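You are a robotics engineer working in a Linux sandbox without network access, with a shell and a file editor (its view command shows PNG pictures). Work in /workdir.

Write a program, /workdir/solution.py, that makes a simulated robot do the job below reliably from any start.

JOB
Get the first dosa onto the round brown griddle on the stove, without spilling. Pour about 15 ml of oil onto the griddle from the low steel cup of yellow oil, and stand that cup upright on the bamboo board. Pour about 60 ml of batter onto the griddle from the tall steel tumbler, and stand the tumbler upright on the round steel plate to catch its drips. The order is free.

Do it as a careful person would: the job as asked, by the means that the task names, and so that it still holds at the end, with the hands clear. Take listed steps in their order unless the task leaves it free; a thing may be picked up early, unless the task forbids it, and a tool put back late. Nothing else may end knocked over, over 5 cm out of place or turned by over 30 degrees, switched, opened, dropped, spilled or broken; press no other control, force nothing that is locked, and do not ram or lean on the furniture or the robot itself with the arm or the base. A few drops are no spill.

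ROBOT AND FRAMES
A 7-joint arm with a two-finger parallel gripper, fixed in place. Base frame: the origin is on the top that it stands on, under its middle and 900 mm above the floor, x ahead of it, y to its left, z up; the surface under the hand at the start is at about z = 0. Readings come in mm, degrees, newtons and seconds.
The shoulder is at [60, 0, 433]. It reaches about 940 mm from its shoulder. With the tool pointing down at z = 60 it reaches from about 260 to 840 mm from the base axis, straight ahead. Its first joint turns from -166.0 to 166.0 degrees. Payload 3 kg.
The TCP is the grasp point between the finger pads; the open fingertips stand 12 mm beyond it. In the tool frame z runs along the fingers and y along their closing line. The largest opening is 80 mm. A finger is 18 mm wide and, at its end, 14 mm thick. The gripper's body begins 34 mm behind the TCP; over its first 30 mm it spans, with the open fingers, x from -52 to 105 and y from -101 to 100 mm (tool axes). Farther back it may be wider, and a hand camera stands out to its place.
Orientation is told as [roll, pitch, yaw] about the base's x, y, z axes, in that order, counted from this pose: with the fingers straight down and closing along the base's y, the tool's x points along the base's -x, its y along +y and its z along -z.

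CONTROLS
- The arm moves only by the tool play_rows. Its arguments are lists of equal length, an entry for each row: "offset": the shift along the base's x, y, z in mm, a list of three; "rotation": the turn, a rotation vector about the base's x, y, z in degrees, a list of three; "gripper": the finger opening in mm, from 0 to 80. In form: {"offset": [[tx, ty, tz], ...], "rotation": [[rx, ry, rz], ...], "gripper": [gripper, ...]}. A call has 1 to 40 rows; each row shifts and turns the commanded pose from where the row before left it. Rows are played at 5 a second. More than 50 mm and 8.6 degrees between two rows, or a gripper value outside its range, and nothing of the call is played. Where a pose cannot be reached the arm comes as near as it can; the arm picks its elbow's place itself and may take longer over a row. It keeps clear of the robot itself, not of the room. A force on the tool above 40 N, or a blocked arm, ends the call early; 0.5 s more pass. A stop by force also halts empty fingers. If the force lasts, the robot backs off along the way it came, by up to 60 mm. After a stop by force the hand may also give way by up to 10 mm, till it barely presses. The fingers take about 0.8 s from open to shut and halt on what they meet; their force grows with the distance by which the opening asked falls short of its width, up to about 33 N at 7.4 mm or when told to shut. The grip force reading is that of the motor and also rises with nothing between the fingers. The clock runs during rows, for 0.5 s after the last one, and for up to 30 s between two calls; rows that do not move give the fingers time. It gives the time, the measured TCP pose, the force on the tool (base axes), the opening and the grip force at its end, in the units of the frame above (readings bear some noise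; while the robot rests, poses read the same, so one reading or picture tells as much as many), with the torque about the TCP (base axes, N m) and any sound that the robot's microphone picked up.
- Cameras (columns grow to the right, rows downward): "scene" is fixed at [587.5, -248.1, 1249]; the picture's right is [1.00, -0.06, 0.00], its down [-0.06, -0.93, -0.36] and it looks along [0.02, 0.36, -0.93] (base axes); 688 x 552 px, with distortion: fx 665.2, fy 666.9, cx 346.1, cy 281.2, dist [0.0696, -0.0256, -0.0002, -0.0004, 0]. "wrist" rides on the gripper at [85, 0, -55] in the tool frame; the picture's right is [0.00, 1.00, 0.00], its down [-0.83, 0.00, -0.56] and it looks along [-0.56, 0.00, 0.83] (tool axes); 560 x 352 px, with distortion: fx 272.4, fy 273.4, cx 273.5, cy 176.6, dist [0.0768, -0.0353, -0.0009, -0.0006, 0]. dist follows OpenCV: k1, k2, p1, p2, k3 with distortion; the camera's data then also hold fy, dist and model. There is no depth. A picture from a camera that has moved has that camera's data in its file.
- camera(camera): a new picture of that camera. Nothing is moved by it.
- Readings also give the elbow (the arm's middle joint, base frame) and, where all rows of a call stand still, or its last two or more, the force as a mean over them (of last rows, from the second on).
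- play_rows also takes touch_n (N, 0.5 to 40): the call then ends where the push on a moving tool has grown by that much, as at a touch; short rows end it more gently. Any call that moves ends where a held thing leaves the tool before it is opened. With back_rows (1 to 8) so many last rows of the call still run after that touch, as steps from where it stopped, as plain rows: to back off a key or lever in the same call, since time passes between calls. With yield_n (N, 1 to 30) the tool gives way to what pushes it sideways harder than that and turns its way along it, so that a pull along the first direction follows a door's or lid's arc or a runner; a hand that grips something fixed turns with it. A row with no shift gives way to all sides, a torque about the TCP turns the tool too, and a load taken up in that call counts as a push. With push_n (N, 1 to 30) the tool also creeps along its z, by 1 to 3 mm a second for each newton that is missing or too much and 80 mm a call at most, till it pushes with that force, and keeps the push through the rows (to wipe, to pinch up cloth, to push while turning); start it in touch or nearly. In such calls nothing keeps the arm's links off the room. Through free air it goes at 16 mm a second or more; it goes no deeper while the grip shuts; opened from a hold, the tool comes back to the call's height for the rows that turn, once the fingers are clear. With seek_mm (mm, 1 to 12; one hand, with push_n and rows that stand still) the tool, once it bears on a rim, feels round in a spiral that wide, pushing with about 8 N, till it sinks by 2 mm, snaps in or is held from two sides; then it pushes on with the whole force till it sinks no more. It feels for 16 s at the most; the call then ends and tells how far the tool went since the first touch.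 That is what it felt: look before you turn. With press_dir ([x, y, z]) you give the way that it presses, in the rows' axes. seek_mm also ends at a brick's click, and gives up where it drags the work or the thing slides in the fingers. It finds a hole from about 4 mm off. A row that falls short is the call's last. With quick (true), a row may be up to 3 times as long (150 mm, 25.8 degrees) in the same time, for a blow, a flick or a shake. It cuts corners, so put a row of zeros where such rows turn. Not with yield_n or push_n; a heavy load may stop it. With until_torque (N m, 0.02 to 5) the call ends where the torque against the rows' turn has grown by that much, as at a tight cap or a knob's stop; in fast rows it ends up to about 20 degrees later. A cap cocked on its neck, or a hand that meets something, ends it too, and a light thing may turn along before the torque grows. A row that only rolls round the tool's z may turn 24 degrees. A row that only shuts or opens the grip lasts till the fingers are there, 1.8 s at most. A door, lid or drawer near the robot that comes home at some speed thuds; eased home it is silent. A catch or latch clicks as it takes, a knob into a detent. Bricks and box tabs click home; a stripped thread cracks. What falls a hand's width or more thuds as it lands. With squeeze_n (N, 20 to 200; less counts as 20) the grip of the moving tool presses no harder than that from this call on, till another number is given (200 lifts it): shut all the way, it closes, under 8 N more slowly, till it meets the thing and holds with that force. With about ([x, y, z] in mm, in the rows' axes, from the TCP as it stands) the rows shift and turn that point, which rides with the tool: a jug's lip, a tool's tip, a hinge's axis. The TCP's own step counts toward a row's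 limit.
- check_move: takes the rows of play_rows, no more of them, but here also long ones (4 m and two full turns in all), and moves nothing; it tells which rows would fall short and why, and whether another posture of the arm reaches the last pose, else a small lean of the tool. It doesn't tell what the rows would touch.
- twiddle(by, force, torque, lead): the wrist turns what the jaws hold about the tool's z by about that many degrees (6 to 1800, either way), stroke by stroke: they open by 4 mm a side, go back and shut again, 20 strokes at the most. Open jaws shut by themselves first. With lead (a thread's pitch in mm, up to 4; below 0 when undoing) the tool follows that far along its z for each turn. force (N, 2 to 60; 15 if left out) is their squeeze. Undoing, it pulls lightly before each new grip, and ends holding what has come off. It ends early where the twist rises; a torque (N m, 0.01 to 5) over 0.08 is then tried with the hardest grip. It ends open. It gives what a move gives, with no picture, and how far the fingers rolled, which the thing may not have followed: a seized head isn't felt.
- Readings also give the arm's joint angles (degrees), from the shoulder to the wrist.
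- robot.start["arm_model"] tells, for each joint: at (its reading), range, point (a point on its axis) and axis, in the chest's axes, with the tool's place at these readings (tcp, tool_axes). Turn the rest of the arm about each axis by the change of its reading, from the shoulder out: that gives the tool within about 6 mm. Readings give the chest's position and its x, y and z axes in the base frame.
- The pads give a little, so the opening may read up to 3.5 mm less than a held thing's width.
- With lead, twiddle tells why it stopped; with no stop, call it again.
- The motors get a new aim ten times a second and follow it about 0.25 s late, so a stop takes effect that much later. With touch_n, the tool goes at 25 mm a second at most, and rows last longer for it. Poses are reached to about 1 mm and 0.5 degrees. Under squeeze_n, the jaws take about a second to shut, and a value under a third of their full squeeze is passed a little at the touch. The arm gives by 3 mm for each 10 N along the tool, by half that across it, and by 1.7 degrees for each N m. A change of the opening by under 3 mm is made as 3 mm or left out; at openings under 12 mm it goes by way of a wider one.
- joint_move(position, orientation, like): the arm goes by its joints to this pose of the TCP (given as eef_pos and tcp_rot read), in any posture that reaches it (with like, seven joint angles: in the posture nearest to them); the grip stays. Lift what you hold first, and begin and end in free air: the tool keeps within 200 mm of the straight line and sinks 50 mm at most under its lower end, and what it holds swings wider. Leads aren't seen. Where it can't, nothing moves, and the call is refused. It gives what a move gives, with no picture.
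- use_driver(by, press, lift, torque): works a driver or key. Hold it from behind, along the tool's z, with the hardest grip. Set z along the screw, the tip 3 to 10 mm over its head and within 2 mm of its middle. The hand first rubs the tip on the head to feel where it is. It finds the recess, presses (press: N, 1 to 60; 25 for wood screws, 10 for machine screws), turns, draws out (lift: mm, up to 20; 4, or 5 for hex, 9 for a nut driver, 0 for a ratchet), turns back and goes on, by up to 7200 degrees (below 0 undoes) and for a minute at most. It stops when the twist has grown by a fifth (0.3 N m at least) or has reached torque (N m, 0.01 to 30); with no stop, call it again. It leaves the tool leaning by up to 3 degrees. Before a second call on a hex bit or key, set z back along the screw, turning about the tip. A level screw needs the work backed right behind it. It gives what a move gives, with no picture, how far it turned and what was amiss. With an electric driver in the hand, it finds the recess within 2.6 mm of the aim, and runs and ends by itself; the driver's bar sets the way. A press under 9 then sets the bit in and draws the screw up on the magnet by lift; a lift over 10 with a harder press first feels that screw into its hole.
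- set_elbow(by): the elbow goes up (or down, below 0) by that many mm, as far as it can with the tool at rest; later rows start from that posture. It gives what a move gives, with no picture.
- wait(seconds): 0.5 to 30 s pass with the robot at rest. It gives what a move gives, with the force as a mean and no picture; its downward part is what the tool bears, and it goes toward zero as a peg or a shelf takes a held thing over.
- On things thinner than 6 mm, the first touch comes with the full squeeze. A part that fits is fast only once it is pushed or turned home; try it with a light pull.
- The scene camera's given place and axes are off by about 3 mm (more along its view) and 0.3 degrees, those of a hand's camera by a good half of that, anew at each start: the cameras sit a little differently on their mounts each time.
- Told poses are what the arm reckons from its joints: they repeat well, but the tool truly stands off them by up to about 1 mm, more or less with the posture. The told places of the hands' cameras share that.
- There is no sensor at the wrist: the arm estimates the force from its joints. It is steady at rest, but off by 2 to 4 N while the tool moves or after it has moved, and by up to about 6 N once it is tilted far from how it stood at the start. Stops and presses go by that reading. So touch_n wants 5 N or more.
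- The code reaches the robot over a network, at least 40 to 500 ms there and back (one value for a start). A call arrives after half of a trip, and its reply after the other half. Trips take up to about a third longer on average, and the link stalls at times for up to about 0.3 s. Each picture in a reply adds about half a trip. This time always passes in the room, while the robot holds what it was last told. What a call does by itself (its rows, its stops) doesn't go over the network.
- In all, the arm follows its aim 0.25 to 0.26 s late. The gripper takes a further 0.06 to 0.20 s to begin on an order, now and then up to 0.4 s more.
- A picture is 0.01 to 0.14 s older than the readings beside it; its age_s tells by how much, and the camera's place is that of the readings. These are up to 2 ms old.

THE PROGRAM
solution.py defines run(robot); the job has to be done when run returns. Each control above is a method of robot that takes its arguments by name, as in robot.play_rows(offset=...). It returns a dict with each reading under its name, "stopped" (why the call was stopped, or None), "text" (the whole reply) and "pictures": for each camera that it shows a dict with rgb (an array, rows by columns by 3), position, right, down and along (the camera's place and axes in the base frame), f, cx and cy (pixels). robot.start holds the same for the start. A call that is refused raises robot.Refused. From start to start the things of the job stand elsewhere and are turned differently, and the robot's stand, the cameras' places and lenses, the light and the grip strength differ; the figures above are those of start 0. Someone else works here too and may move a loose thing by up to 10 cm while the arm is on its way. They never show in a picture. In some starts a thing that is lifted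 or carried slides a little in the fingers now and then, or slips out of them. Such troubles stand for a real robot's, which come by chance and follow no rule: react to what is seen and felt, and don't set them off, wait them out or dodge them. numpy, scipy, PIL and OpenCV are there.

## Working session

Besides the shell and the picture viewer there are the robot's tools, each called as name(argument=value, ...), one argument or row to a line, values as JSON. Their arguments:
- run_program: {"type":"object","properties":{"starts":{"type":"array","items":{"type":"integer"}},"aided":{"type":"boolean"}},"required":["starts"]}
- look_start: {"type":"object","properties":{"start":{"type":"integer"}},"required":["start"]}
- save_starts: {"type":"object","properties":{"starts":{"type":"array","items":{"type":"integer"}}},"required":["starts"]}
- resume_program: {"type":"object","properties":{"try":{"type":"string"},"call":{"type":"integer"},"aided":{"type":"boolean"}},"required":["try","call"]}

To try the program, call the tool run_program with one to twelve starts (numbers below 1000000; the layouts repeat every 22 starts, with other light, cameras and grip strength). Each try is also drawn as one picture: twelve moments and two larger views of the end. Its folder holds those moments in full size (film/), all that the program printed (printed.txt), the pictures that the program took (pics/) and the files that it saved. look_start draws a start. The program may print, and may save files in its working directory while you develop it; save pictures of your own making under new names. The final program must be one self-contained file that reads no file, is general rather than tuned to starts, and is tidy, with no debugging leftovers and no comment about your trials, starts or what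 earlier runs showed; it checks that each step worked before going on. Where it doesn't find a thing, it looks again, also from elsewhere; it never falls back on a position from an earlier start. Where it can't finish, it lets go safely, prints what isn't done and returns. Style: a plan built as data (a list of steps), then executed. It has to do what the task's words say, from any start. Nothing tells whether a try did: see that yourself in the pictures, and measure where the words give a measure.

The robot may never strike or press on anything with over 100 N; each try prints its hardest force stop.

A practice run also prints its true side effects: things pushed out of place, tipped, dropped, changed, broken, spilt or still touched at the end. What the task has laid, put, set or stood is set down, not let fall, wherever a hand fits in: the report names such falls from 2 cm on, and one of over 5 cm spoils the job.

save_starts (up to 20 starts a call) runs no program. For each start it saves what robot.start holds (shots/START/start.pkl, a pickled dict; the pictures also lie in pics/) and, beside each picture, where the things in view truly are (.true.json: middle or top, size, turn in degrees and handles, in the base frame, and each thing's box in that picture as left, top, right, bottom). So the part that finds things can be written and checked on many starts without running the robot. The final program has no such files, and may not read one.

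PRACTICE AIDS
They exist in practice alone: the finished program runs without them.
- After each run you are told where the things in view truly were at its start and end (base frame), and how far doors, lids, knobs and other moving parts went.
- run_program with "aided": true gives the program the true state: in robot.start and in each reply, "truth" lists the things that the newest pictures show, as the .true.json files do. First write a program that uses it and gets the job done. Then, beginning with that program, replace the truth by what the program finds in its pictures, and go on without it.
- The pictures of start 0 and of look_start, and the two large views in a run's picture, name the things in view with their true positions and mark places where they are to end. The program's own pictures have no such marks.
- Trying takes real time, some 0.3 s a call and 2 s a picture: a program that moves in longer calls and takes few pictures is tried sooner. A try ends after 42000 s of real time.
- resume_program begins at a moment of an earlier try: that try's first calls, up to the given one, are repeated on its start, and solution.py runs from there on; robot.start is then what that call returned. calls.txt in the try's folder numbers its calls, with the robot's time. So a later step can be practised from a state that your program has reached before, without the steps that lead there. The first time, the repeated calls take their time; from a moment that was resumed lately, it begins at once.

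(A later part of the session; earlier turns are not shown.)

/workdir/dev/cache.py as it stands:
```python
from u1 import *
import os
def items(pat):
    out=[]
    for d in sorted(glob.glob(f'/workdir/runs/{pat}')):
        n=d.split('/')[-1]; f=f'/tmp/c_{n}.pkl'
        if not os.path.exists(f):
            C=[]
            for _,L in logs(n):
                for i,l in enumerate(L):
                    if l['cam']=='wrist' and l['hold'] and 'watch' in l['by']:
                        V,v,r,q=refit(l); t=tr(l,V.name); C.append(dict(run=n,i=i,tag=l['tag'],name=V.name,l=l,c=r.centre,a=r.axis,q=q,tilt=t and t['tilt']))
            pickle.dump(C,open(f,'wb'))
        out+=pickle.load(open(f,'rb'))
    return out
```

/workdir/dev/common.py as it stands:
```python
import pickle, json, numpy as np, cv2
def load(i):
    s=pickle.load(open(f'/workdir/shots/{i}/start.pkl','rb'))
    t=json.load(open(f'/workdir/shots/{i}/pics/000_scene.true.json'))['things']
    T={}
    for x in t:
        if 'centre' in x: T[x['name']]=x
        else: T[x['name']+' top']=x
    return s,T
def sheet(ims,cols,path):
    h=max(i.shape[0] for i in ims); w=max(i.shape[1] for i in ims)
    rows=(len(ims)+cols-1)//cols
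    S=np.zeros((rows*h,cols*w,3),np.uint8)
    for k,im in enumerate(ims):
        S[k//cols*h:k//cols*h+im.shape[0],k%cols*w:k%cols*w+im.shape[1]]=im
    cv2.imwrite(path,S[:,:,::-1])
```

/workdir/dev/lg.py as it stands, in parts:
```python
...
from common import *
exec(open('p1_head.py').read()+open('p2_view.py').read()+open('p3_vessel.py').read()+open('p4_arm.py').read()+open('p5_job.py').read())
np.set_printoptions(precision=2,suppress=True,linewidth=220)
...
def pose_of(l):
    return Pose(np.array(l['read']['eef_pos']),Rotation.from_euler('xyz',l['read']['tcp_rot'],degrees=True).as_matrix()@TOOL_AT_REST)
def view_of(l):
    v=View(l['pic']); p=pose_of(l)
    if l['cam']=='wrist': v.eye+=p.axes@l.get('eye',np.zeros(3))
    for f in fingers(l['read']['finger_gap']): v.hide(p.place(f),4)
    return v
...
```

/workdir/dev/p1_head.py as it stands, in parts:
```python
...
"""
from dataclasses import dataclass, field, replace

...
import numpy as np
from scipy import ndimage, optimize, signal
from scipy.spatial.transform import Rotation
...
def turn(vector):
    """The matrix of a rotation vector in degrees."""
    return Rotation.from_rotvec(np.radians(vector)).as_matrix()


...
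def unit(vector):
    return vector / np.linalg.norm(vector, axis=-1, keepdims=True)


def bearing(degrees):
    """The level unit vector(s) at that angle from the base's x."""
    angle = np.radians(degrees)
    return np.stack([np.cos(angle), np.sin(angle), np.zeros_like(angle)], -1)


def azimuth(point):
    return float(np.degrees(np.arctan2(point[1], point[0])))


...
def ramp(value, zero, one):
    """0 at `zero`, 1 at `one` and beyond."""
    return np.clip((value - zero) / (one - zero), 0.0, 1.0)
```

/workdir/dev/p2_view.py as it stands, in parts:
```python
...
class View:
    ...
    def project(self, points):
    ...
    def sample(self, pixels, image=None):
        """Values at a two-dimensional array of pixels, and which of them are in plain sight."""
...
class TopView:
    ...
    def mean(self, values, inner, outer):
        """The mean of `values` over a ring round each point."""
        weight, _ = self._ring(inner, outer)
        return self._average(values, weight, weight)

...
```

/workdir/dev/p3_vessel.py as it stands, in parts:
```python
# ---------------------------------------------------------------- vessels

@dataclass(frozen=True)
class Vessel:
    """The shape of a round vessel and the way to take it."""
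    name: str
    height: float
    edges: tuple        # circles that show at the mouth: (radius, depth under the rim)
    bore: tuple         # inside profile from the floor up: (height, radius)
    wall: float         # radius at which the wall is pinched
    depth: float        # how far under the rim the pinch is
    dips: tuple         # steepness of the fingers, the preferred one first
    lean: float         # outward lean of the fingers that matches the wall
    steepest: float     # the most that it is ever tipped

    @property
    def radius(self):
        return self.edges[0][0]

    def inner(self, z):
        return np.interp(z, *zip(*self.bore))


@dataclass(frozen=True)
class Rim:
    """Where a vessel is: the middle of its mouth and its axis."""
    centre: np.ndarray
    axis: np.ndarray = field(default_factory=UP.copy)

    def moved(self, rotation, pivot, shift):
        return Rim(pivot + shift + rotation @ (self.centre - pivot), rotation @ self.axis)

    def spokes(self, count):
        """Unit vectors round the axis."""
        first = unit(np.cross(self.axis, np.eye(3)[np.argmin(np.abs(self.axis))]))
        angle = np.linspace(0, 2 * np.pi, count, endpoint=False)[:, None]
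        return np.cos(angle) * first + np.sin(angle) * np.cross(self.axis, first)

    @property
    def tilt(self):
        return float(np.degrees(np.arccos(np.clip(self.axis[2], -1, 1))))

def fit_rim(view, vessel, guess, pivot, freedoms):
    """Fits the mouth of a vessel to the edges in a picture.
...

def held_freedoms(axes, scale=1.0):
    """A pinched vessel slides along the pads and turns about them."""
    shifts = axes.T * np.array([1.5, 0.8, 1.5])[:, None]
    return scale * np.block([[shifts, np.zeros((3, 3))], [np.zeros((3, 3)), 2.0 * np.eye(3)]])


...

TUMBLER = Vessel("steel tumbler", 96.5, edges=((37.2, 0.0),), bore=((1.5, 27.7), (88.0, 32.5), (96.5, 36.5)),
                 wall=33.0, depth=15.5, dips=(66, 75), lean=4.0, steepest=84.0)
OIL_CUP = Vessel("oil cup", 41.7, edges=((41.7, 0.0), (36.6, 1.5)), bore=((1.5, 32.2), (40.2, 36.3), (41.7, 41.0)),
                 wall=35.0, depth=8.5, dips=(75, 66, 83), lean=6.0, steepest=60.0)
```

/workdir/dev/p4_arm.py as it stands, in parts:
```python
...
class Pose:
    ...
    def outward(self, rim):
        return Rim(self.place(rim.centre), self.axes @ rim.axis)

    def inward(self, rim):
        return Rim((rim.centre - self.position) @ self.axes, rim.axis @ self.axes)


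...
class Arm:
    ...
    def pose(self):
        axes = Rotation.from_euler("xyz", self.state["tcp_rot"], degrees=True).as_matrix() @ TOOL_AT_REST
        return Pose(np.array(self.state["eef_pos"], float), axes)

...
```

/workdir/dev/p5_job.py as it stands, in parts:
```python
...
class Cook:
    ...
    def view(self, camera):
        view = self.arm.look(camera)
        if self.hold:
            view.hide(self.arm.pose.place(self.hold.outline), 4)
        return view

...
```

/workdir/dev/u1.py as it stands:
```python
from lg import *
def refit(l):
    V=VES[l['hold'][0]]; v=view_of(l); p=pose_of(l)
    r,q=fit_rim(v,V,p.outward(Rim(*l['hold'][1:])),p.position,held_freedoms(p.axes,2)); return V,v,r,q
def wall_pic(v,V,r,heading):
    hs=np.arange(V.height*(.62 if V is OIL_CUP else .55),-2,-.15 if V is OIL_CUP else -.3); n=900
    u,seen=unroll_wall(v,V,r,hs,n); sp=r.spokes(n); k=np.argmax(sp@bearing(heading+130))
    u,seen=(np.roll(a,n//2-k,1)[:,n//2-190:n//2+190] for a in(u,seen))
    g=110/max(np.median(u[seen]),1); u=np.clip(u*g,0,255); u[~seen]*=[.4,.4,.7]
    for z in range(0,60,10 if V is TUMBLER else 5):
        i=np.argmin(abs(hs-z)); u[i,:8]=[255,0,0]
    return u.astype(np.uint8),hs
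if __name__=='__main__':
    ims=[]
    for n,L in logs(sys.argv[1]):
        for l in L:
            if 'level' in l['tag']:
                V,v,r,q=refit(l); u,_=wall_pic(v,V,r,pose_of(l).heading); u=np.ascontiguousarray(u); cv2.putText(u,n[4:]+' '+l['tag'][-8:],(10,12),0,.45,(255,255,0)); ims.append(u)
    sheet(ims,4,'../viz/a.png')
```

View /workdir/viz/b.png

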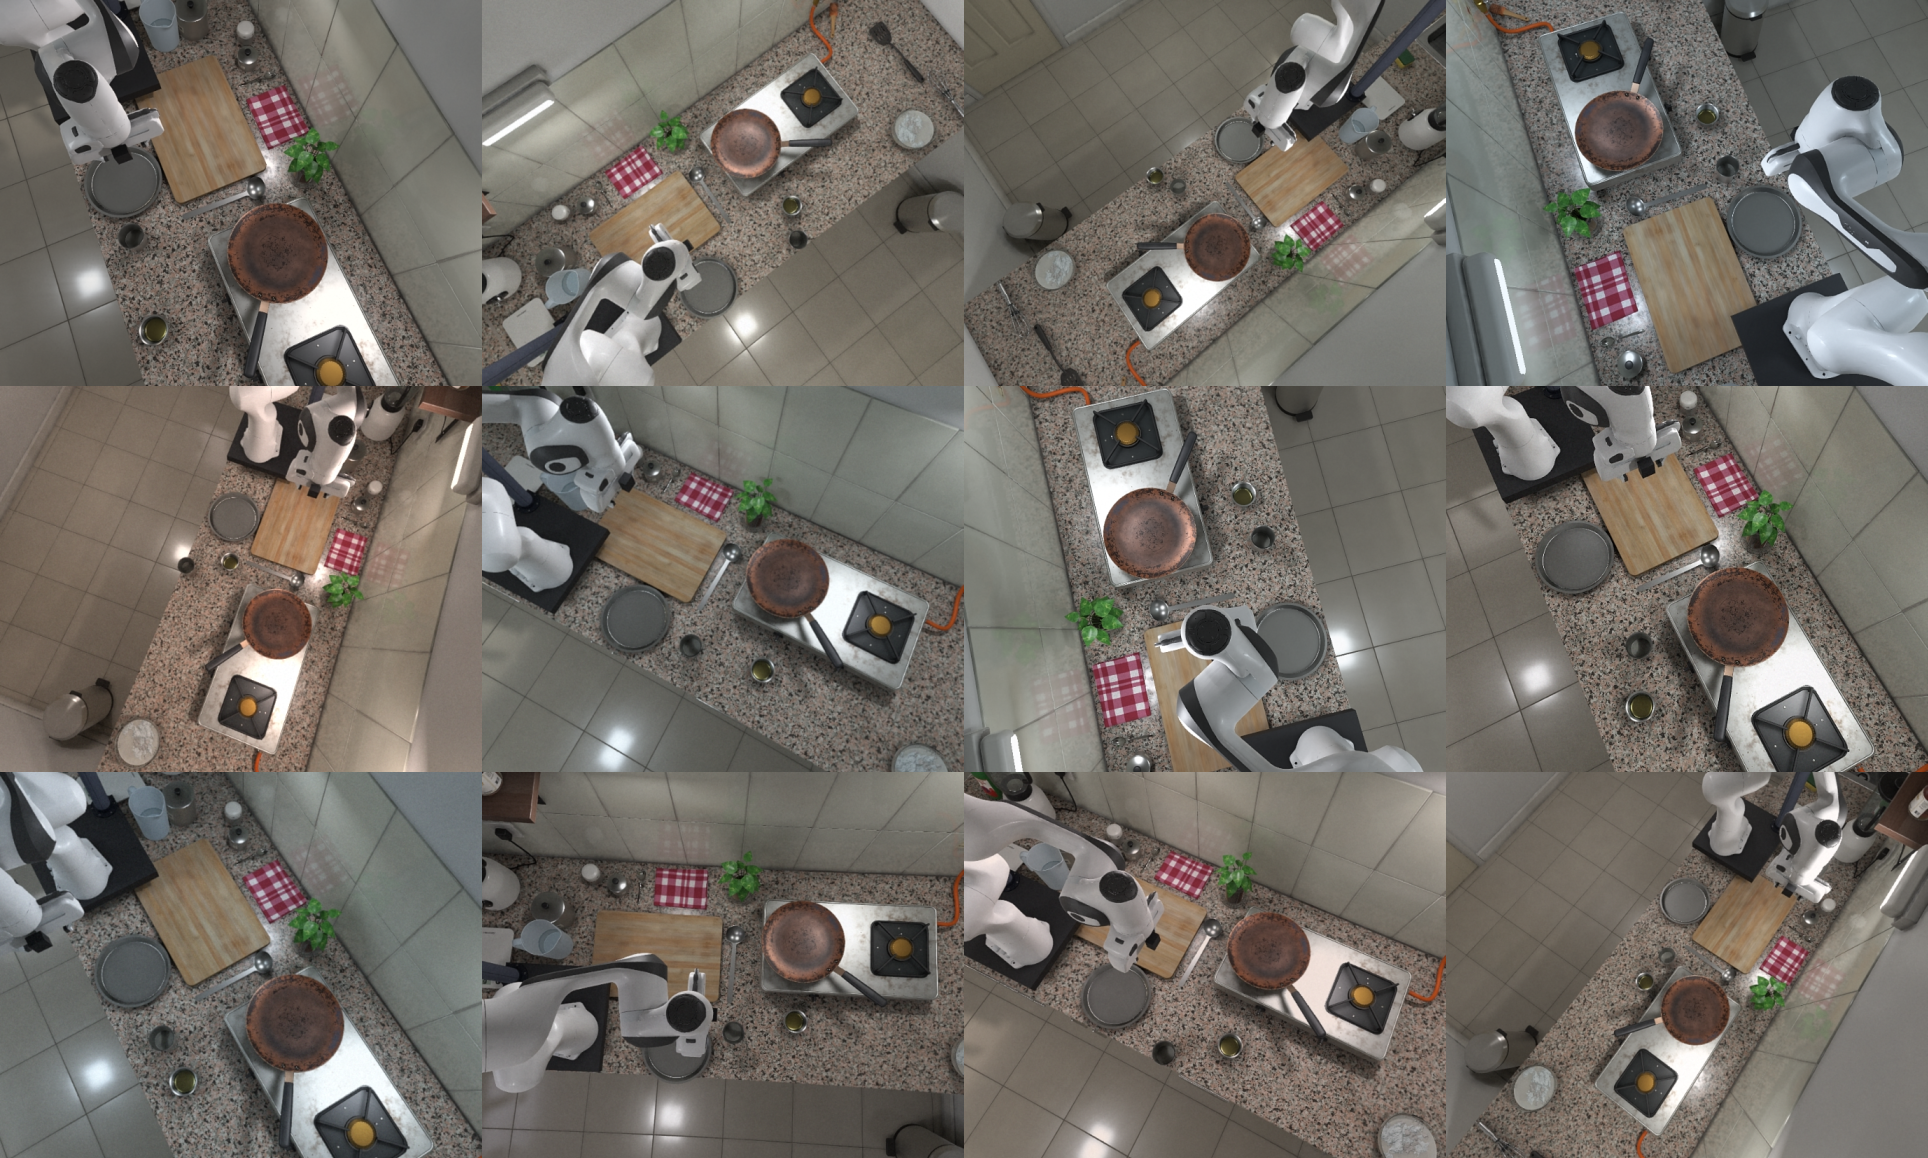

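```bash
cd /workdir/dev; cat k1.py; grep -h "pour \|stand \|pick " ../runs/01[34]*/notes.txt | cut -d']' -f2- | tr '\n' ';'; timeout 500 python k1.py | tail -24
```

```text
from lg import *
import time
class Fake:
    def __init__(s,start): s.start=start
class SimArm(Arm):
    def sweep(s,path,length):
        q=s.joints; ms=[]
        for f in np.linspace(0,1,13)[1:]:
            q,m=s.kinematics.solve(path(f),q); ms.append(m)
        p=path(1.); s.worst=min(ms); s.bow=np.linalg.norm(path(.5).position-(path(0).position+p.position)/2)
        s.state={'eef_pos':p.position,'tcp_rot':Rotation.from_matrix(p.axes@TOOL_AT_REST).as_euler('xyz',degrees=True),'joint angles':q,'finger_gap':5.}
for i in range(10,22):
    s,T=load(i); c=Cook(Fake(s)); c.arm=arm=SimArm(Fake(s)); c.find=lambda th:(c.places.__setitem__(th,c.spot(th,View(s['pictures']['scene']))),View(s['pictures']['scene']))[1]; c.survey()
    c.places[PLATE]=np.array((T.get('steel plate top') or {}).get('top') or T['steel plate']['centre']); line=f'{i:2d}'; t0=time.time(); g=c.places[GRIDDLE]
    for V in(TUMBLER,OIL_CUP): c.places[THINGS[V]]=np.array(T[V.name]['centre'])
    for V in(TUMBLER,OIL_CUP):
      try:
        cen=at_height(T[V.name]['centre'],V.height); arm.state=dict(arm.state,finger_gap=26.)
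        routes=[lambda h,d=d:[p:=pinch_pose(V,cen,h,d),p.at(TRAVEL)] for d in V.dips]
        n,h,tw=arm.choose(routes,c.obstacles(THINGS[V]),wrist=POURING_WRIST); arm.travel(routes[n](h)[1],tw)
        f=lambda:f"({arm.last_choice[0]:3.0f} {arm.last_choice[1]:2.0f} {arm.worst:2.0f} b{arm.bow:<3.0f})"
        line+=f' | {V.dips[n]} rel{(h-azimuth(cen))%360-360:4.0f} {f()}'
        c.hold=Hold(V,routes[n](h)[0].inward(Rim(cen))); del c.places[THINGS[V]]
        route=lambda h:[(ps:=[c.hold.pouring(g,h,t) for t in(0,15,45,V.steepest)])[0].at(TRAVEL),*ps]
        _,h,tw=arm.choose([route],c.obstacles(GRIDDLE),[c.hold.outline]); arm.travel(route(h)[0],tw); line+=f' {tw:4d} {f()}'
        foot=at_height(c.places[PLATE],4) if V is TUMBLER else at_height(480*bearing(36-(45 if i==17 else 0)),18)
        _,h,tw=arm.choose([lambda h:[p:=c.hold.standing(foot,h),p.at(TRAVEL)]],c.obstacles(PLATE)); arm.travel(c.hold.standing(foot,h).at(TRAVEL),tw); line+=f' {tw:4d} {f()}'
        c.places[THINGS[V]]=foot
      except Trouble as e: line+=' '+str(e)
    print(line,round(time.time()-t0,1))
 pick 255 75 66 [39.33 25.  ]; pour 264 10 [110.76  25.  ]; pour 292 25 [60.   17.26]; stand -192 -125 [197.38  25.  ]; pick 279 110 75 [143.93  24.84]; pour -76 5 [127.56  25.  ]; pour -64 10 [60. 25.]; stand -112 -50 [102.84  25.  ]; pick 250 70 66 [96.39 25.  ]; pick 260 80 66 [107.92  25.  ]; pour 275 15 [117.79  25.  ]; pour -68 15 [60.  23.9]; stand -205 -140 [95.02  6.52]; pick 277 120 83 [ 8.4 25. ]; pour -89 -5 [127.04  25.  ]; pour -68 20 [60. 25.]; stand -113 -45 [214.44  24.73]; pick 270 90 66 [39.87 25.  ]; pour -85 5 [114.73  25.  ]; pour -68 15 [60. 25.]; stand -201 -135 [191.34  22.48]; pick 296 135 75 [101.67  17.13]; pour -64 0 [127.88  25.  ]; pour -57 5 [60.   24.92]; stand -116 -60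 [135.  25.];10 | 66 rel -97 ( 53 25 32 b0  )   25 ( 60 23 23 b0  ) -135 (199 25 25 b0  ) | 75 rel -81 ( 28 25 30 b0  )   15 ( 60 25 38 b0  )  -30 (203 25 25 b0  ) 1.5
11 | 66 rel-100 ( 78 25 34 b0  )   40 ( 60 18 18 b0  ) -130 (190 23 23 b0  ) | 75 rel-102 ( 73 25 29 b0  )   30 ( 60 25 26 b0  )  -20 (173 25 25 b0  ) 1.8
12 | 66 rel -88 ( 30 25 32 b0  )   10 ( 60 12 12 b0  ) -130 (190 23 23 b0  ) | 75 rel -87 ( 28 25 29 b0  )   15 ( 60 25 27 b0  )  -25 (173 25 25 b0  ) 1.9
13 | 66 rel-100 ( 98 25 37 b0  )   40 ( 60 14 14 b0  ) -140 (190 23 23 b0  ) | 75 rel-100 ( 31 25 29 b0  )   30 ( 60 25 28 b0  )  -25 (213 25 25 b0  ) 1.9
14 | 66 rel -92 ( 79 25 21 b0  )   30 ( 60 21 21 b0  ) -130 (190 23 23 b0  ) | 75 rel-104 ( 44 25 28 b0  )   30 ( 60 25 28 b0  )  -20 (173 25 25 b0  ) 1.6
15 | 66 rel-102 ( 78 25 34 b0  )   30 ( 60 20 20 b0  ) -115 (199 25 25 b0  ) | 75 rel -97 ( 83 25 30 b0  )   25 ( 60 25 27 b0  )  -20 (199 25 25 b0  ) 1.6
16 | 66 rel -99 ( 81 25 38 b0  )   25 ( 60 24 24 b0  ) -135 (126 12 12 b0  ) | 75 rel-101 ( 71 25 18 b0  )   30 ( 60 25 30 b0  )  -20 (206 25 25 b0  ) 1.5
17 | 66 rel -98 ( 69 25 26 b0  )   30 ( 60 22 25 b0  ) -145 ( 95 10 10 b80 ) | 75 rel -70 ( 42 24 17 b0  )    0 ( 60 25 35 b0  )  -40 (200 25 25 b0  ) 1.6
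18 | 66 rel -94 ( 73 25 37 b0  )   25 ( 60 21 21 b0  ) -130 (190 23 23 b0  ) | 75 rel -61 (101 21 30 b0  )    0 ( 60 25 37 b0  )  -30 (173 25 25 b0  ) 1.8
19 | 66 rel -96 ( 60 25 34 b0  )   25 ( 60 14 14 b0  ) -130 (190 23 23 b0  ) | 75 rel-100 ( 35 25 28 b0  )   30 ( 60 25 28 b0  )  -25 (173 25 25 b0  ) 1.9
20 | 66 rel -98 ( 79 25 35 b0  )   30 ( 60 12 12 b0  ) -135 (198 25 25 b0  ) | 75 rel-102 (137 25 31 b0  )   40 ( 60 25 27 b0  )  -25 (216 25 25 b0  ) 1.9
21 | 66 rel -92 (109 25 21 b0  )   30 ( 60 17 17 b0  ) -135 ( 92  6  6 b80 ) | 66 rel-303 ( 27  8 15 b80 )  230 ( 60 25 28 b160)  -10 (216 25 25 b0  ) 2.2
```

```bash
cd /workdir/dev; python -c "
from common import *
s,T=load(0)
for k,v in T.items(): print(k,v)
"; cat t3.py; grep -h "board\|stood\|down" ../runs/01[34]*/notes.txt | cut -d']' -f2- | head -50
```

```text
oil cup {'name': 'oil cup', 'centre': [699.0, -78.0, 22.0], 'size': [84.0, 82.0, 45.0], 'yaw': -16.0, 'tilt': 0, 'foot_top_z': [0.0, 45.0], 'box': [379, 409, 427, 457]}
tawa griddle {'name': 'tawa griddle', 'centre': [874.0, 277.0, 154.0], 'size': [469.0, 281.0, 57.0], 'yaw': -38.0, 'tilt': 0, 'foot_top_z': [126.0, 183.0], 'handles': [[997.0, 181.0, 163.0]], 'box': [365, 131, 610, 288]}
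bamboo board top {'name': 'bamboo board', 'top': [290.0, 280.0, 18.0], 'size': [430.0, 280.0], 'yaw': 0.0}
steel tumbler {'name': 'steel tumbler', 'centre': [656.0, 56.0, 49.0], 'size': [76.0, 74.0, 98.0], 'yaw': 112.0, 'tilt': 0, 'foot_top_z': [0.0, 98.0], 'box': [353, 332, 395, 380]}
steel plate top {'name': 'steel plate', 'top': [321.0, -45.0, 4.0], 'size': [159.0, 159.0], 'yaw': -103.0}
bamboo board {'name': 'bamboo board', 'centre': [290.0, 280.0, 9.0], 'size': [470.0, 320.0, 18.0], 'yaw': 0.0, 'tilt': 0, 'foot_top_z': [0.0, 18.0], 'box': [58, 188, 302, 352]}
from lg import *
import os
ims=[]; st=[]
def board_mask(top,i):
    P=top.points if i%22!=17 else top.points@turn(-45*UP)
    return (abs(P[...,0]-290)<215)&(abs(P[...,1]-280)<140)
for n,L in logs('01[34]*'):
    i=int(n.split('start')[1])
    for l in L:
        if ('stand' in l['by'] or 'lookouts' in l['by']) and l['hold'] and l['hold'][0]=='oil cup' and 'watch' not in l['by']:
            v=view_of(l); g=v.granite(); top=TopView(v,g,turn((-45 if i%22==17 else 0)*UP)@[330,250,18],330,3); w=board_wood(top)
            im=np.clip(np.exp(top.log)*110,0,255)*top.seen[...,None]; e=w^ndimage.binary_erosion(w); im[e]=[255,0,0]; ims.append(np.ascontiguousarray(im[::-1]).astype(np.uint8))
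            m=board_mask(top,i)&top.seen; print(n,l['cam'],g[0].round(),round(g[1],3),[np.round(np.percentile(a[m],[25,50,75]),2) for a in(top.yellow,top.red,top.light,top.smooth)])
sheet(ims,7,'../viz/a.png')
 down True [ 0.76 -0.1   1.6 ] [-0.6, -0.9, 1.7]
 stood [ 1.03 -0.23 98.16] 0.7
 board [450. 189.  18.] 69.0
 board [367. 226.  18.] 159.0
 board [352. 199.  18.] 72.0
 down True [ 0.82 -0.28  0.69] [1.2, -0.8, 1.6]
 stood [ 0.25 -0.63 43.01] 0.9
 down True [0.25 0.59 1.65] [-2.4, -0.8, -1.3]
 stood [ 0.33 -1.2  97.57] 0.91
 board [ 99. 408.  18.] 33.0
 board [480. 351.  18.] 39.0
 board [120. 393.  18.] 48.373546489791295
 board [312. 339.  18.] 144.0
 board [286. 343.  18.] 96.0
 board [256. 313.  18.] 48.0
 down True [-0.38  1.33  0.4 ] [2.4, -0.5, 2.1]
 stood [-0.47  0.35 42.86] 0.87
 down True [-0.51 -0.35  0.27] [1.0, 0.3, 1.6]
 stood [-0.56 -0.67 96.99] 0.89
 board [420. 219.  18.] 91.3892772703669
 board [298. 226.  18.] 142.23923509355637
 board [331. 211.  18.] 64.13267497929584
 down True [-0.03 -0.06 -0.83] [-0.1, -0.9, 0.6]
 stood [-0.26 -0.57 42.01] 0.91
```

```bash
cd /workdir/dev; mkdir -p old; cp p?_*.py old/; python - <<'EOF'
s=open('p3_vessel.py').read()
s=s.replace('''    steepest: float     # the most that it is ever tipped
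''','''    steepest: float     # the most that it is ever tipped
    line: object        # rates where its liquid meets the unrolled wall
''')
s=s.replace('''        return np.interp(z, *zip(*self.bore))

''','''        return np.interp(z, *zip(*self.bore))

    def volume(self, level, tilt=0.0):
        """The ml under a surface that crosses the axis at that level."""
        z = np.linspace(self.bore[0][0], self.height, 1000)
        radius = self.inner(z)
        chord = np.clip((z - level) / (radius * max(np.tan(np.radians(tilt)), 1e-3)), -1, 1)
        area = radius ** 2 * (np.arccos(chord) - chord * np.sqrt(1 - chord ** 2))
        return float(area.sum() * (z[1] - z[0]) / 1000)

    def kept(self, tilt):
        """The ml that stay in at that tilt, when the flow has all but stopped."""
        angle = np.radians(tilt)
        brim = max(z - radius * np.tan(angle) for z, radius in self.bore[1:])
        return self.volume(brim + HEAD / np.cos(angle), tilt)

    def tilt_keeping(self, ml):
        tilts = np.arange(self.steepest, 0, -1.0)
        return float(np.interp(ml, [self.kept(tilt) for tilt in tilts], tilts))

''',1)
s=s.replace('''# ---------------------------------------------------------------- vessels

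''','''# ---------------------------------------------------------------- vessels

HEAD = 2.0      # how high a liquid stands over the lip as its flow dies down
PITCH = 0.2     # height of a row in an unrolled wall


''',1)
a=s.index('def held_freedoms'); b=s.index('TUMBLER = Vessel')
s=s[:a]+'''def held_freedoms(axes, shifts, turns):
    """Shifts along and turns about the tool's axes."""
    return linalg.block_diag((axes * shifts).T, (axes * turns).T)


def unroll_wall(view, vessel, rim, levels, count=360):
    """The inner wall where liquid of each of these levels would meet it, and where it is seen."""
    spokes = rim.spokes(count)
    z = levels[:, None] - vessel.inner(levels)[:, None] * spokes[:, 2] / rim.axis[2]
    points = rim.centre + (z - vessel.height)[..., None] * rim.axis + vessel.inner(z)[..., None] * spokes
    rgb, seen = view.sample(view.project(points))
    sight = view.eye - points
    radius, depth = vessel.edges[-1]
    mouth = rim.centre - rim.axis * depth
    crossing = points + sight * (((mouth - points) @ rim.axis) / (sight @ rim.axis))[..., None]
    facing = -(unit(sight) * spokes).sum(2)
    return rgb, seen & (np.linalg.norm(crossing - mouth, axis=2) < radius - 1) & (facing > 0.12)


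def edge_below(values, seen, span):
    """On an unrolled wall, the mean under each level less the mean over it."""
    rows = round(span / PITCH)
    kernel = np.r_[np.ones(rows), 0, -np.ones(rows)] / rows
    return (ndimage.correlate1d(values, kernel, axis=0, mode="nearest")
            * ndimage.minimum_filter1d(seen, len(kernel), axis=0, mode="nearest"))


def batter_line(log, seen):
    """A crisp and lasting step in brightness."""
    near, far = (edge_below(log.mean(2), seen, span) for span in (1.2, 4.0))
    return np.tanh(np.abs(near) / 0.2) * ramp(far * np.sign(near), 0, 0.3)


def oil_line(log, seen):
    """Grey steel that turns darker and greenish yellow."""
    tint = cv2.blur(2 * log[..., 1] - log[..., 0] - log[..., 2], (7, 3))
    oil = ramp(tint - np.percentile(tint[seen], 25), 0.03, 0.16)
    above = ndimage.correlate1d(oil, np.r_[np.zeros(20), np.ones(15) / 15], axis=0, mode="nearest")
    darker = np.tanh(-edge_below(log.mean(2), seen, 1.0) / 0.2)
    return (0.6 * edge_below(oil, seen, 1.5) * ramp(above, 1.0, 0.4)
            + 0.4 * darker * ramp(edge_below(oil, seen, 3.0), 0, 0.3))


def read_level(view, vessel, rim):
    """The level of the liquid in a vessel that is about upright, or None where no line shows."""
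    levels, angles = np.arange(0, 0.75 * vessel.height, PITCH), np.arange(-70, 71)
    rgb, seen = unroll_wall(view, vessel, rim, levels)
    seen = ndimage.minimum_filter1d(seen, 7, axis=1, mode="wrap")
    columns = (round(azimuth(seen.sum(0) @ bearing(np.arange(360.0)))) + angles) % 360
    rgb, seen = rgb[:, columns], seen[:, columns]
    if not seen.any():
        return None
    evidence, across = vessel.line(np.log(rgb + 8), seen), np.arange(len(angles))
    best, level = 0.35, None
    for slope, bend in itertools.product(np.linspace(-1, 1, 13), np.linspace(-1, 1, 7)):
        curve = 0.045 * slope * np.sin(np.radians(angles)) + 0.06 * bend * (1 - np.cos(np.radians(angles)))
        rows = np.arange(len(levels))[:, None] + np.round(curve * vessel.height / PITCH).astype(int)
        rows = np.clip(rows, 0, len(levels) - 1)
        shown = seen[rows, across]
        score = evidence[rows, across].sum(1) / np.maximum(shown.sum(1), 50) - 0.06 * slope ** 2 - 0.04 * bend ** 2
        line = np.argmax(score)
        if score[line] > best:
            best, level = score[line], float(levels[rows[line, shown[line]]].mean())
    return level


'''+s[b:]
s=s.replace('steepest=84.0)','steepest=84.0, line=batter_line)').replace('steepest=60.0)','steepest=60.0, line=oil_line)')
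open('p3_vessel.py','w').write(s)
s=open('p1_head.py').read()
s=s.replace('from dataclasses import dataclass, field, replace','import itertools\nfrom dataclasses import dataclass, field').replace('import ndimage, optimize, signal','import linalg, ndimage, signal')
open('p1_head.py','w').write(s)
EOF
cat > h1.py <<'EOF'
from cache import *
import time
TIGHT=((1.0,0.3,1.0),(0.35,2.0,0.35)); WIDE=((4,1,4),(1.5,6,1.5))
def track(view,V,pose,rim):
    best=fit_rim(view,V,pose.outward(rim),pose.position,held_freedoms(pose.axes,*TIGHT)); n=0
    for angle in (0,-14,14,-28,28):
        if angle and best[1]>0.68: break
        g=rim.moved(turn([0,angle,0]),np.zeros(3),np.zeros(3)); n+=1
        f=fit_rim(view,V,pose.outward(g),pose.position,held_freedoms(pose.axes,*WIDE))
        if f[1]>best[1]+0.12: best=f
    return best,n
if __name__=='__main__':
  if sys.argv[1]=='seq':
    last=None
    for it in items('01[34]*'):
        V=VES[it['name']]; l=it['l']; v=view_of(l); p=pose_of(l)
        if last!=(it['run'],V): last=(it['run'],V); print(it['run'],V.name,end=': '); h=None; print(); continue
        if h is None: h=Rim(*l['hold'][1:])
        (r,q),n=track(v,V,p,h); h=p.inward(r)
        if V is TUMBLER: print(f"  {it['tag'][-8:]:9s} z {(read_level(v,V,r) or 0) if r.tilt<20 else 0:5.1f} q {q:.2f} ({it['q']:.2f}) tilt {r.tilt:.1f} true {it['tilt']} c",h.centre,np.degrees(h.axis[:2]))
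  else:
    rng=np.random.default_rng(1); I=items('01[34]*'); R=[]
    for k in range(160):
        it=I[rng.integers(len(I))]; V=VES[it['name']]; l=it['l']; v=view_of(l); p=pose_of(l)
        if l['eye'].any()==False: continue
        true=p.inward(Rim(it['c'],it['a'])); ang=rng.uniform(-30,30)*rng.choice([.3,1]); sh=np.array([rng.uniform(-4,4),0,rng.uniform(-8,2)])
        t=time.time(); (r,q),n=track(v,V,p,true.moved(turn([0,ang,0]),np.zeros(3),sh)); h=p.inward(r)
        e=np.degrees(np.linalg.norm(h.axis-true.axis)); d=np.linalg.norm(h.centre-true.centre); R.append((e,d,time.time()-t))
        if e>2 or d>2: print(it['run'],it['i'],V.name,f'ang {ang:.0f}',sh,f'e {e:.1f} d {d:.1f} q {q:.2f} ({it["q"]:.2f}) n {n}')
    print(len(R),np.percentile(R,[50,90],axis=0))
EOF
python h1.py seq > /tmp/o1 & python h1.py rnd; wait; cat /tmp/o1 | grep -v "oil cup" | cut -c1-110
```

```text
014_start1 7 steel tumbler ang -6 [ 0.3   0.   -3.49] e 3.0 d 1.0 q 0.76 (0.80) n 1
014_start21 7 steel tumbler ang -7 [ 0.8  0.  -5.4] e 2.8 d 0.6 q 0.74 (0.82) n 1
014_start1 5 steel tumbler ang -3 [-1.91  0.   -4.09] e 2.2 d 0.6 q 0.87 (0.93) n 1
014_start1 11 steel tumbler ang 7 [-0.61  0.   -2.65] e 5.8 d 1.6 q 0.63 (0.76) n 5
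151 [[0.27 0.16 0.33]
 [1.05 0.66 0.5 ]]
013_start0 steel tumbler: 
   tumbler  z  42.8 q 0.93 (0.91) tilt 0.4 true 0 c [  4.7  -33.8  -11.83] [22.87 -4.07]
   tumbler  z  42.6 q 0.91 (0.90) tilt 0.6 true 1 c [  5.39 -33.63 -12.14] [22.65 -4.05]
   level 0  z  43.2 q 0.91 (0.93) tilt 0.3 true 1 c [  5.84 -33.79 -11.67] [22.81 -4.14]
  r tip 66  z   0.0 q 0.78 (0.77) tilt 65.4 true 66 c [  5.21 -34.09 -11.49] [22.53 -4.21]
  level 66  z  28.3 q 0.84 (0.84) tilt 1.4 true 1 c [  4.97 -34.04 -11.12] [23.42 -4.32]
  r tip 72  z   0.0 q 0.88 (0.88) tilt 71.4 true 71 c [  5.33 -34.36 -11.41] [22.97 -4.26]
  level 72  z  19.9 q 0.89 (0.85) tilt 0.6 true 0 c [  5.21 -34.39 -11.07] [23.5  -4.37]
  r tip 78  z   0.0 q 0.88 (0.89) tilt 77.6 true 77 c [  5.37 -34.2  -11.39] [23.24 -4.3 ]
  level 78  z  11.0 q 0.86 (0.91) tilt 0.7 true 0 c [  5.44 -34.25 -11.2 ] [23.3  -4.29]
   tumbler  z  10.2 q 0.86 (0.87) tilt 8.4 true 9 c [  2.37 -34.11 -11.3 ] [15.91 -4.35]
013_start17 steel tumbler: 
   tumbler  z  38.0 q 0.95 (0.94) tilt 1.1 true 1 c [  5.25 -34.02 -12.19] [22.3  -3.39]
   tumbler  z  37.1 q 0.89 (0.90) tilt 0.9 true 1 c [  5.34 -34.07 -12.05] [22.45 -3.51]
   level 0  z  37.2 q 0.90 (0.93) tilt 0.7 true 1 c [  5.62 -34.05 -11.93] [23.08 -3.34]
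  r tip 66  z   0.0 q 0.85 (0.86) tilt 65.8 true 66 c [  5.49 -34.2  -10.71] [22.7  -3.64]
  level 66  z  28.7 q 0.90 (0.94) tilt 1.3 true 0 c [  5.69 -34.33 -11.78] [22.65 -3.52]
  r tip 72  z   0.0 q 0.87 (0.82) tilt 71.5 true 72 c [  5.71 -34.69 -11.14] [22.58 -3.72]
  level 72  z  18.7 q 0.84 (0.91) tilt 0.7 true 0 c [  5.45 -34.65 -11.76] [22.87 -3.69]
  r tip 78  z   0.0 q 0.91 (0.90) tilt 77.1 true 77 c [  5.2  -34.58 -10.84] [22.97 -3.84]
  level 78  z  11.2 q 0.82 (0.83) tilt 0.7 true 0 c [  5.19 -34.64 -11.6 ] [22.82 -3.76]
   tumbler  z   9.3 q 0.87 (0.90) tilt 0.2 true 1 c [  5.36 -34.7  -10.94] [22.62 -3.92]
013_start21 steel tumbler: 
   tumbler  z  45.2 q 0.93 (0.94) tilt 1.7 true 1 c [  5.29 -34.14 -11.38] [22.16 -2.97]
   tumbler  z  44.7 q 0.93 (0.93) tilt 1.5 true 1 c [  4.97 -34.22 -11.23] [22.31 -3.08]
   level 0  z  43.7 q 0.93 (0.80) tilt 0.6 true 1 c [  6.28 -34.31 -10.47] [22.62 -3.22]
  r tip 66  z   0.0 q 0.77 (0.82) tilt 65.2 true 66 c [  5.95 -34.24 -11.48] [21.99 -3.22]
  level 66  z  27.4 q 0.89 (0.91) tilt 1.6 true 1 c [  6.26 -34.3  -10.82] [22.74 -3.37]
  r tip 72  z   0.0 q 0.91 (0.90) tilt 70.9 true 71 c [  6.45 -34.26 -11.87] [22.36 -3.34]
  level 72  z  18.5 q 0.87 (0.88) tilt 1.1 true 0 c [  6.07 -34.23 -10.91] [22.79 -3.52]
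  r tip 78  z   0.0 q 0.90 (0.89) tilt 77.4 true 77 c [  6.36 -34.12 -11.55] [22.42 -3.47]
  level 78  z   7.5 q 0.86 (0.91) tilt 0.8 true 0 c [  6.18 -34.05 -11.2 ] [22.72 -3.55]
   tumbler  z   7.5 q 0.89 (0.89) tilt 1.6 true 1 c [  4.59 -34.02 -11.43] [22.15 -3.63]
013_start8 steel tumbler: 
   tumbler  z  37.5 q 0.95 (0.96) tilt 0.7 true 0 c [  5.36 -34.09 -11.87] [22.79 -4.04]
   tumbler  z  36.9 q 0.96 (0.97) tilt 0.4 true 0 c [  5.11 -34.08 -11.88] [23.08 -4.05]
014_start1 steel tumbler: 
   tumbler  z  41.4 q 0.97 (0.97) tilt 0.8 true 0 c [  5.51 -34.08 -11.96] [22.73 -3.87]
   tumbler  z  40.9 q 0.92 (0.93) tilt 0.3 true 1 c [  5.46 -33.86 -11.74] [23.04 -3.9 ]
  evel pre  z  41.1 q 0.80 (0.80) tilt 0.3 true 0 c [  5.45 -33.79 -12.21] [23.12 -3.97]
  r tip 69  z   0.0 q 0.98 (0.98) tilt 53.7 true 54 c [  5.38 -33.53 -13.  ] [22.96 -3.88]
  r tip 69  z   0.0 q 0.86 (0.88) tilt 68.7 true 69 c [  5.73 -33.73 -13.21] [22.88 -4.03]
  level 69  z  24.2 q 0.76 (0.75) tilt 0.7 true 0 c [  6.22 -33.5  -12.11] [23.69 -4.02]
   tumbler  z  24.7 q 0.68 (0.76) tilt 0.6 true 0 c [  5.93 -33.35 -12.29] [23.31 -3.9 ]
  evel pre  z  23.8 q 0.90 (0.91) tilt 0.7 true 1 c [  5.98 -33.11 -12.21] [23.47 -3.7 ]
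  r tip 76  z   0.0 q 0.90 (0.93) tilt 61.4 true 61 c [  5.98 -33.31 -13.05] [23.42 -3.66]
  r tip 76  z   0.0 q 0.91 (0.91) tilt 75.3 true 75 c [  5.43 -33.52 -12.6 ] [22.94 -3.76]
  level 76  z  13.0 q 0.86 (0.83) tilt 0.6 true 1 c [  5.31 -33.43 -11.97] [23.21 -3.84]
   tumbler  z  14.2 q 0.77 (0.80) tilt 1.3 true 1 c [  4.95 -33.43 -12.55] [22.37 -3.67]
014_start13 steel tumbler: 
   tumbler  z  40.6 q 0.96 (0.95) tilt 1.0 true 0 c [  5.3  -34.04 -11.89] [23.   -3.23]
014_start21 steel tumbler: 
   tumbler  z  45.9 q 0.95 (0.95) tilt 0.7 true 0 c [  5.57 -34.19 -12.32] [22.69 -3.56]
   tumbler  z  45.7 q 0.91 (0.92) tilt 0.4 true 0 c [  5.32 -34.22 -11.63] [22.92 -3.73]
  evel pre  z  45.4 q 0.80 (0.82) tilt 1.0 true 0 c [  5.61 -34.12 -11.68] [22.24 -3.72]
  r tip 73  z   0.0 q 0.86 (0.87) tilt 58.7 true 59 c [  5.19 -34.08 -12.26] [23.05 -3.73]
  r tip 73  z   0.0 q 0.83 (0.85) tilt 73.6 true 73 c [  5.26 -34.1  -12.31] [23.42 -3.84]
  level 73  z  16.5 q 0.71 (0.76) tilt 1.4 true 1 c [  5.7  -34.12 -11.49] [22.65 -4.03]
   tumbler  z  17.8 q 0.73 (0.81) tilt 1.8 true 1 c [  5.62 -34.18 -11.52] [21.93 -4.19]
  evel pre  z  16.7 q 0.85 (0.86) tilt 2.4 true 2 c [  5.47 -34.04 -11.64] [23.03 -4.16]
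  r tip 78  z   0.0 q 0.93 (0.94) tilt 63.4 true 63 c [  5.53 -34.03 -12.31] [23.44 -4.22]
  r tip 78  z   0.0 q 0.95 (0.94) tilt 77.3 true 77 c [  5.3  -33.76 -12.44] [23.38 -4.07]
  level 78  z  10.6 q 0.86 (0.84) tilt 1.3 true 1 c [  5.7  -33.83 -11.86] [23.17 -4.2 ]
   tumbler  z  10.9 q 0.91 (0.90) tilt 1.5 true 1 c [  4.   -33.69 -12.43] [22.72 -4.19]
014_start8 steel tumbler: 
   tumbler  z  36.7 q 0.92 (0.93) tilt 0.3 true 0 c [  4.99 -33.72 -11.29] [23.44 -4.18]
   tumbler  z  36.8 q 0.94 (0.94) tilt 0.2 true 0 c [  5.18 -33.66 -11.57] [23.31 -4.12]
  evel pre  z  37.2 q 0.82 (0.82) tilt 1.6 true 2 c [  4.76 -33.61 -12.21] [21.48 -4.18]
  r tip 69  z   0.0 q 0.98 (0.99) tilt 52.6 true 53 c [  4.6  -33.58 -12.58] [20.53 -4.14]
  r tip 69  z   0.0 q 0.89 (0.90) tilt 69.1 true 69 c [  5.02 -33.58 -12.56] [20.7  -4.31]
  level 69  z  24.3 q 0.74 (0.78) tilt 0.7 true 1 c [  5.94 -33.58 -12.19] [21.16 -4.31]
   tumbler  z  24.7 q 0.76 (0.81) tilt 0.6 true 1 c [  5.91 -33.56 -12.25] [21.12 -4.36]
  evel pre  z  24.2 q 0.85 (0.87) tilt 1.8 true 2 c [  5.5  -33.39 -12.14] [21.49 -4.18]
  r tip 76  z   0.0 q 0.83 (0.86) tilt 61.1 true 61 c [  5.6  -33.53 -12.31] [21.03 -4.19]
  r tip 76  z   0.0 q 0.86 (0.86) tilt 75.5 true 76 c [  5.1  -33.56 -12.79] [20.55 -4.23]
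  level 76  z  13.3 q 0.89 (0.92) tilt 1.1 true 1 c [  5.47 -33.63 -12.29] [20.76 -4.26]
   tumbler  z  12.7 q 0.94 (0.94) tilt 1.2 true 1 c [  3.93 -33.29 -12.19] [20.72 -4.18]
```

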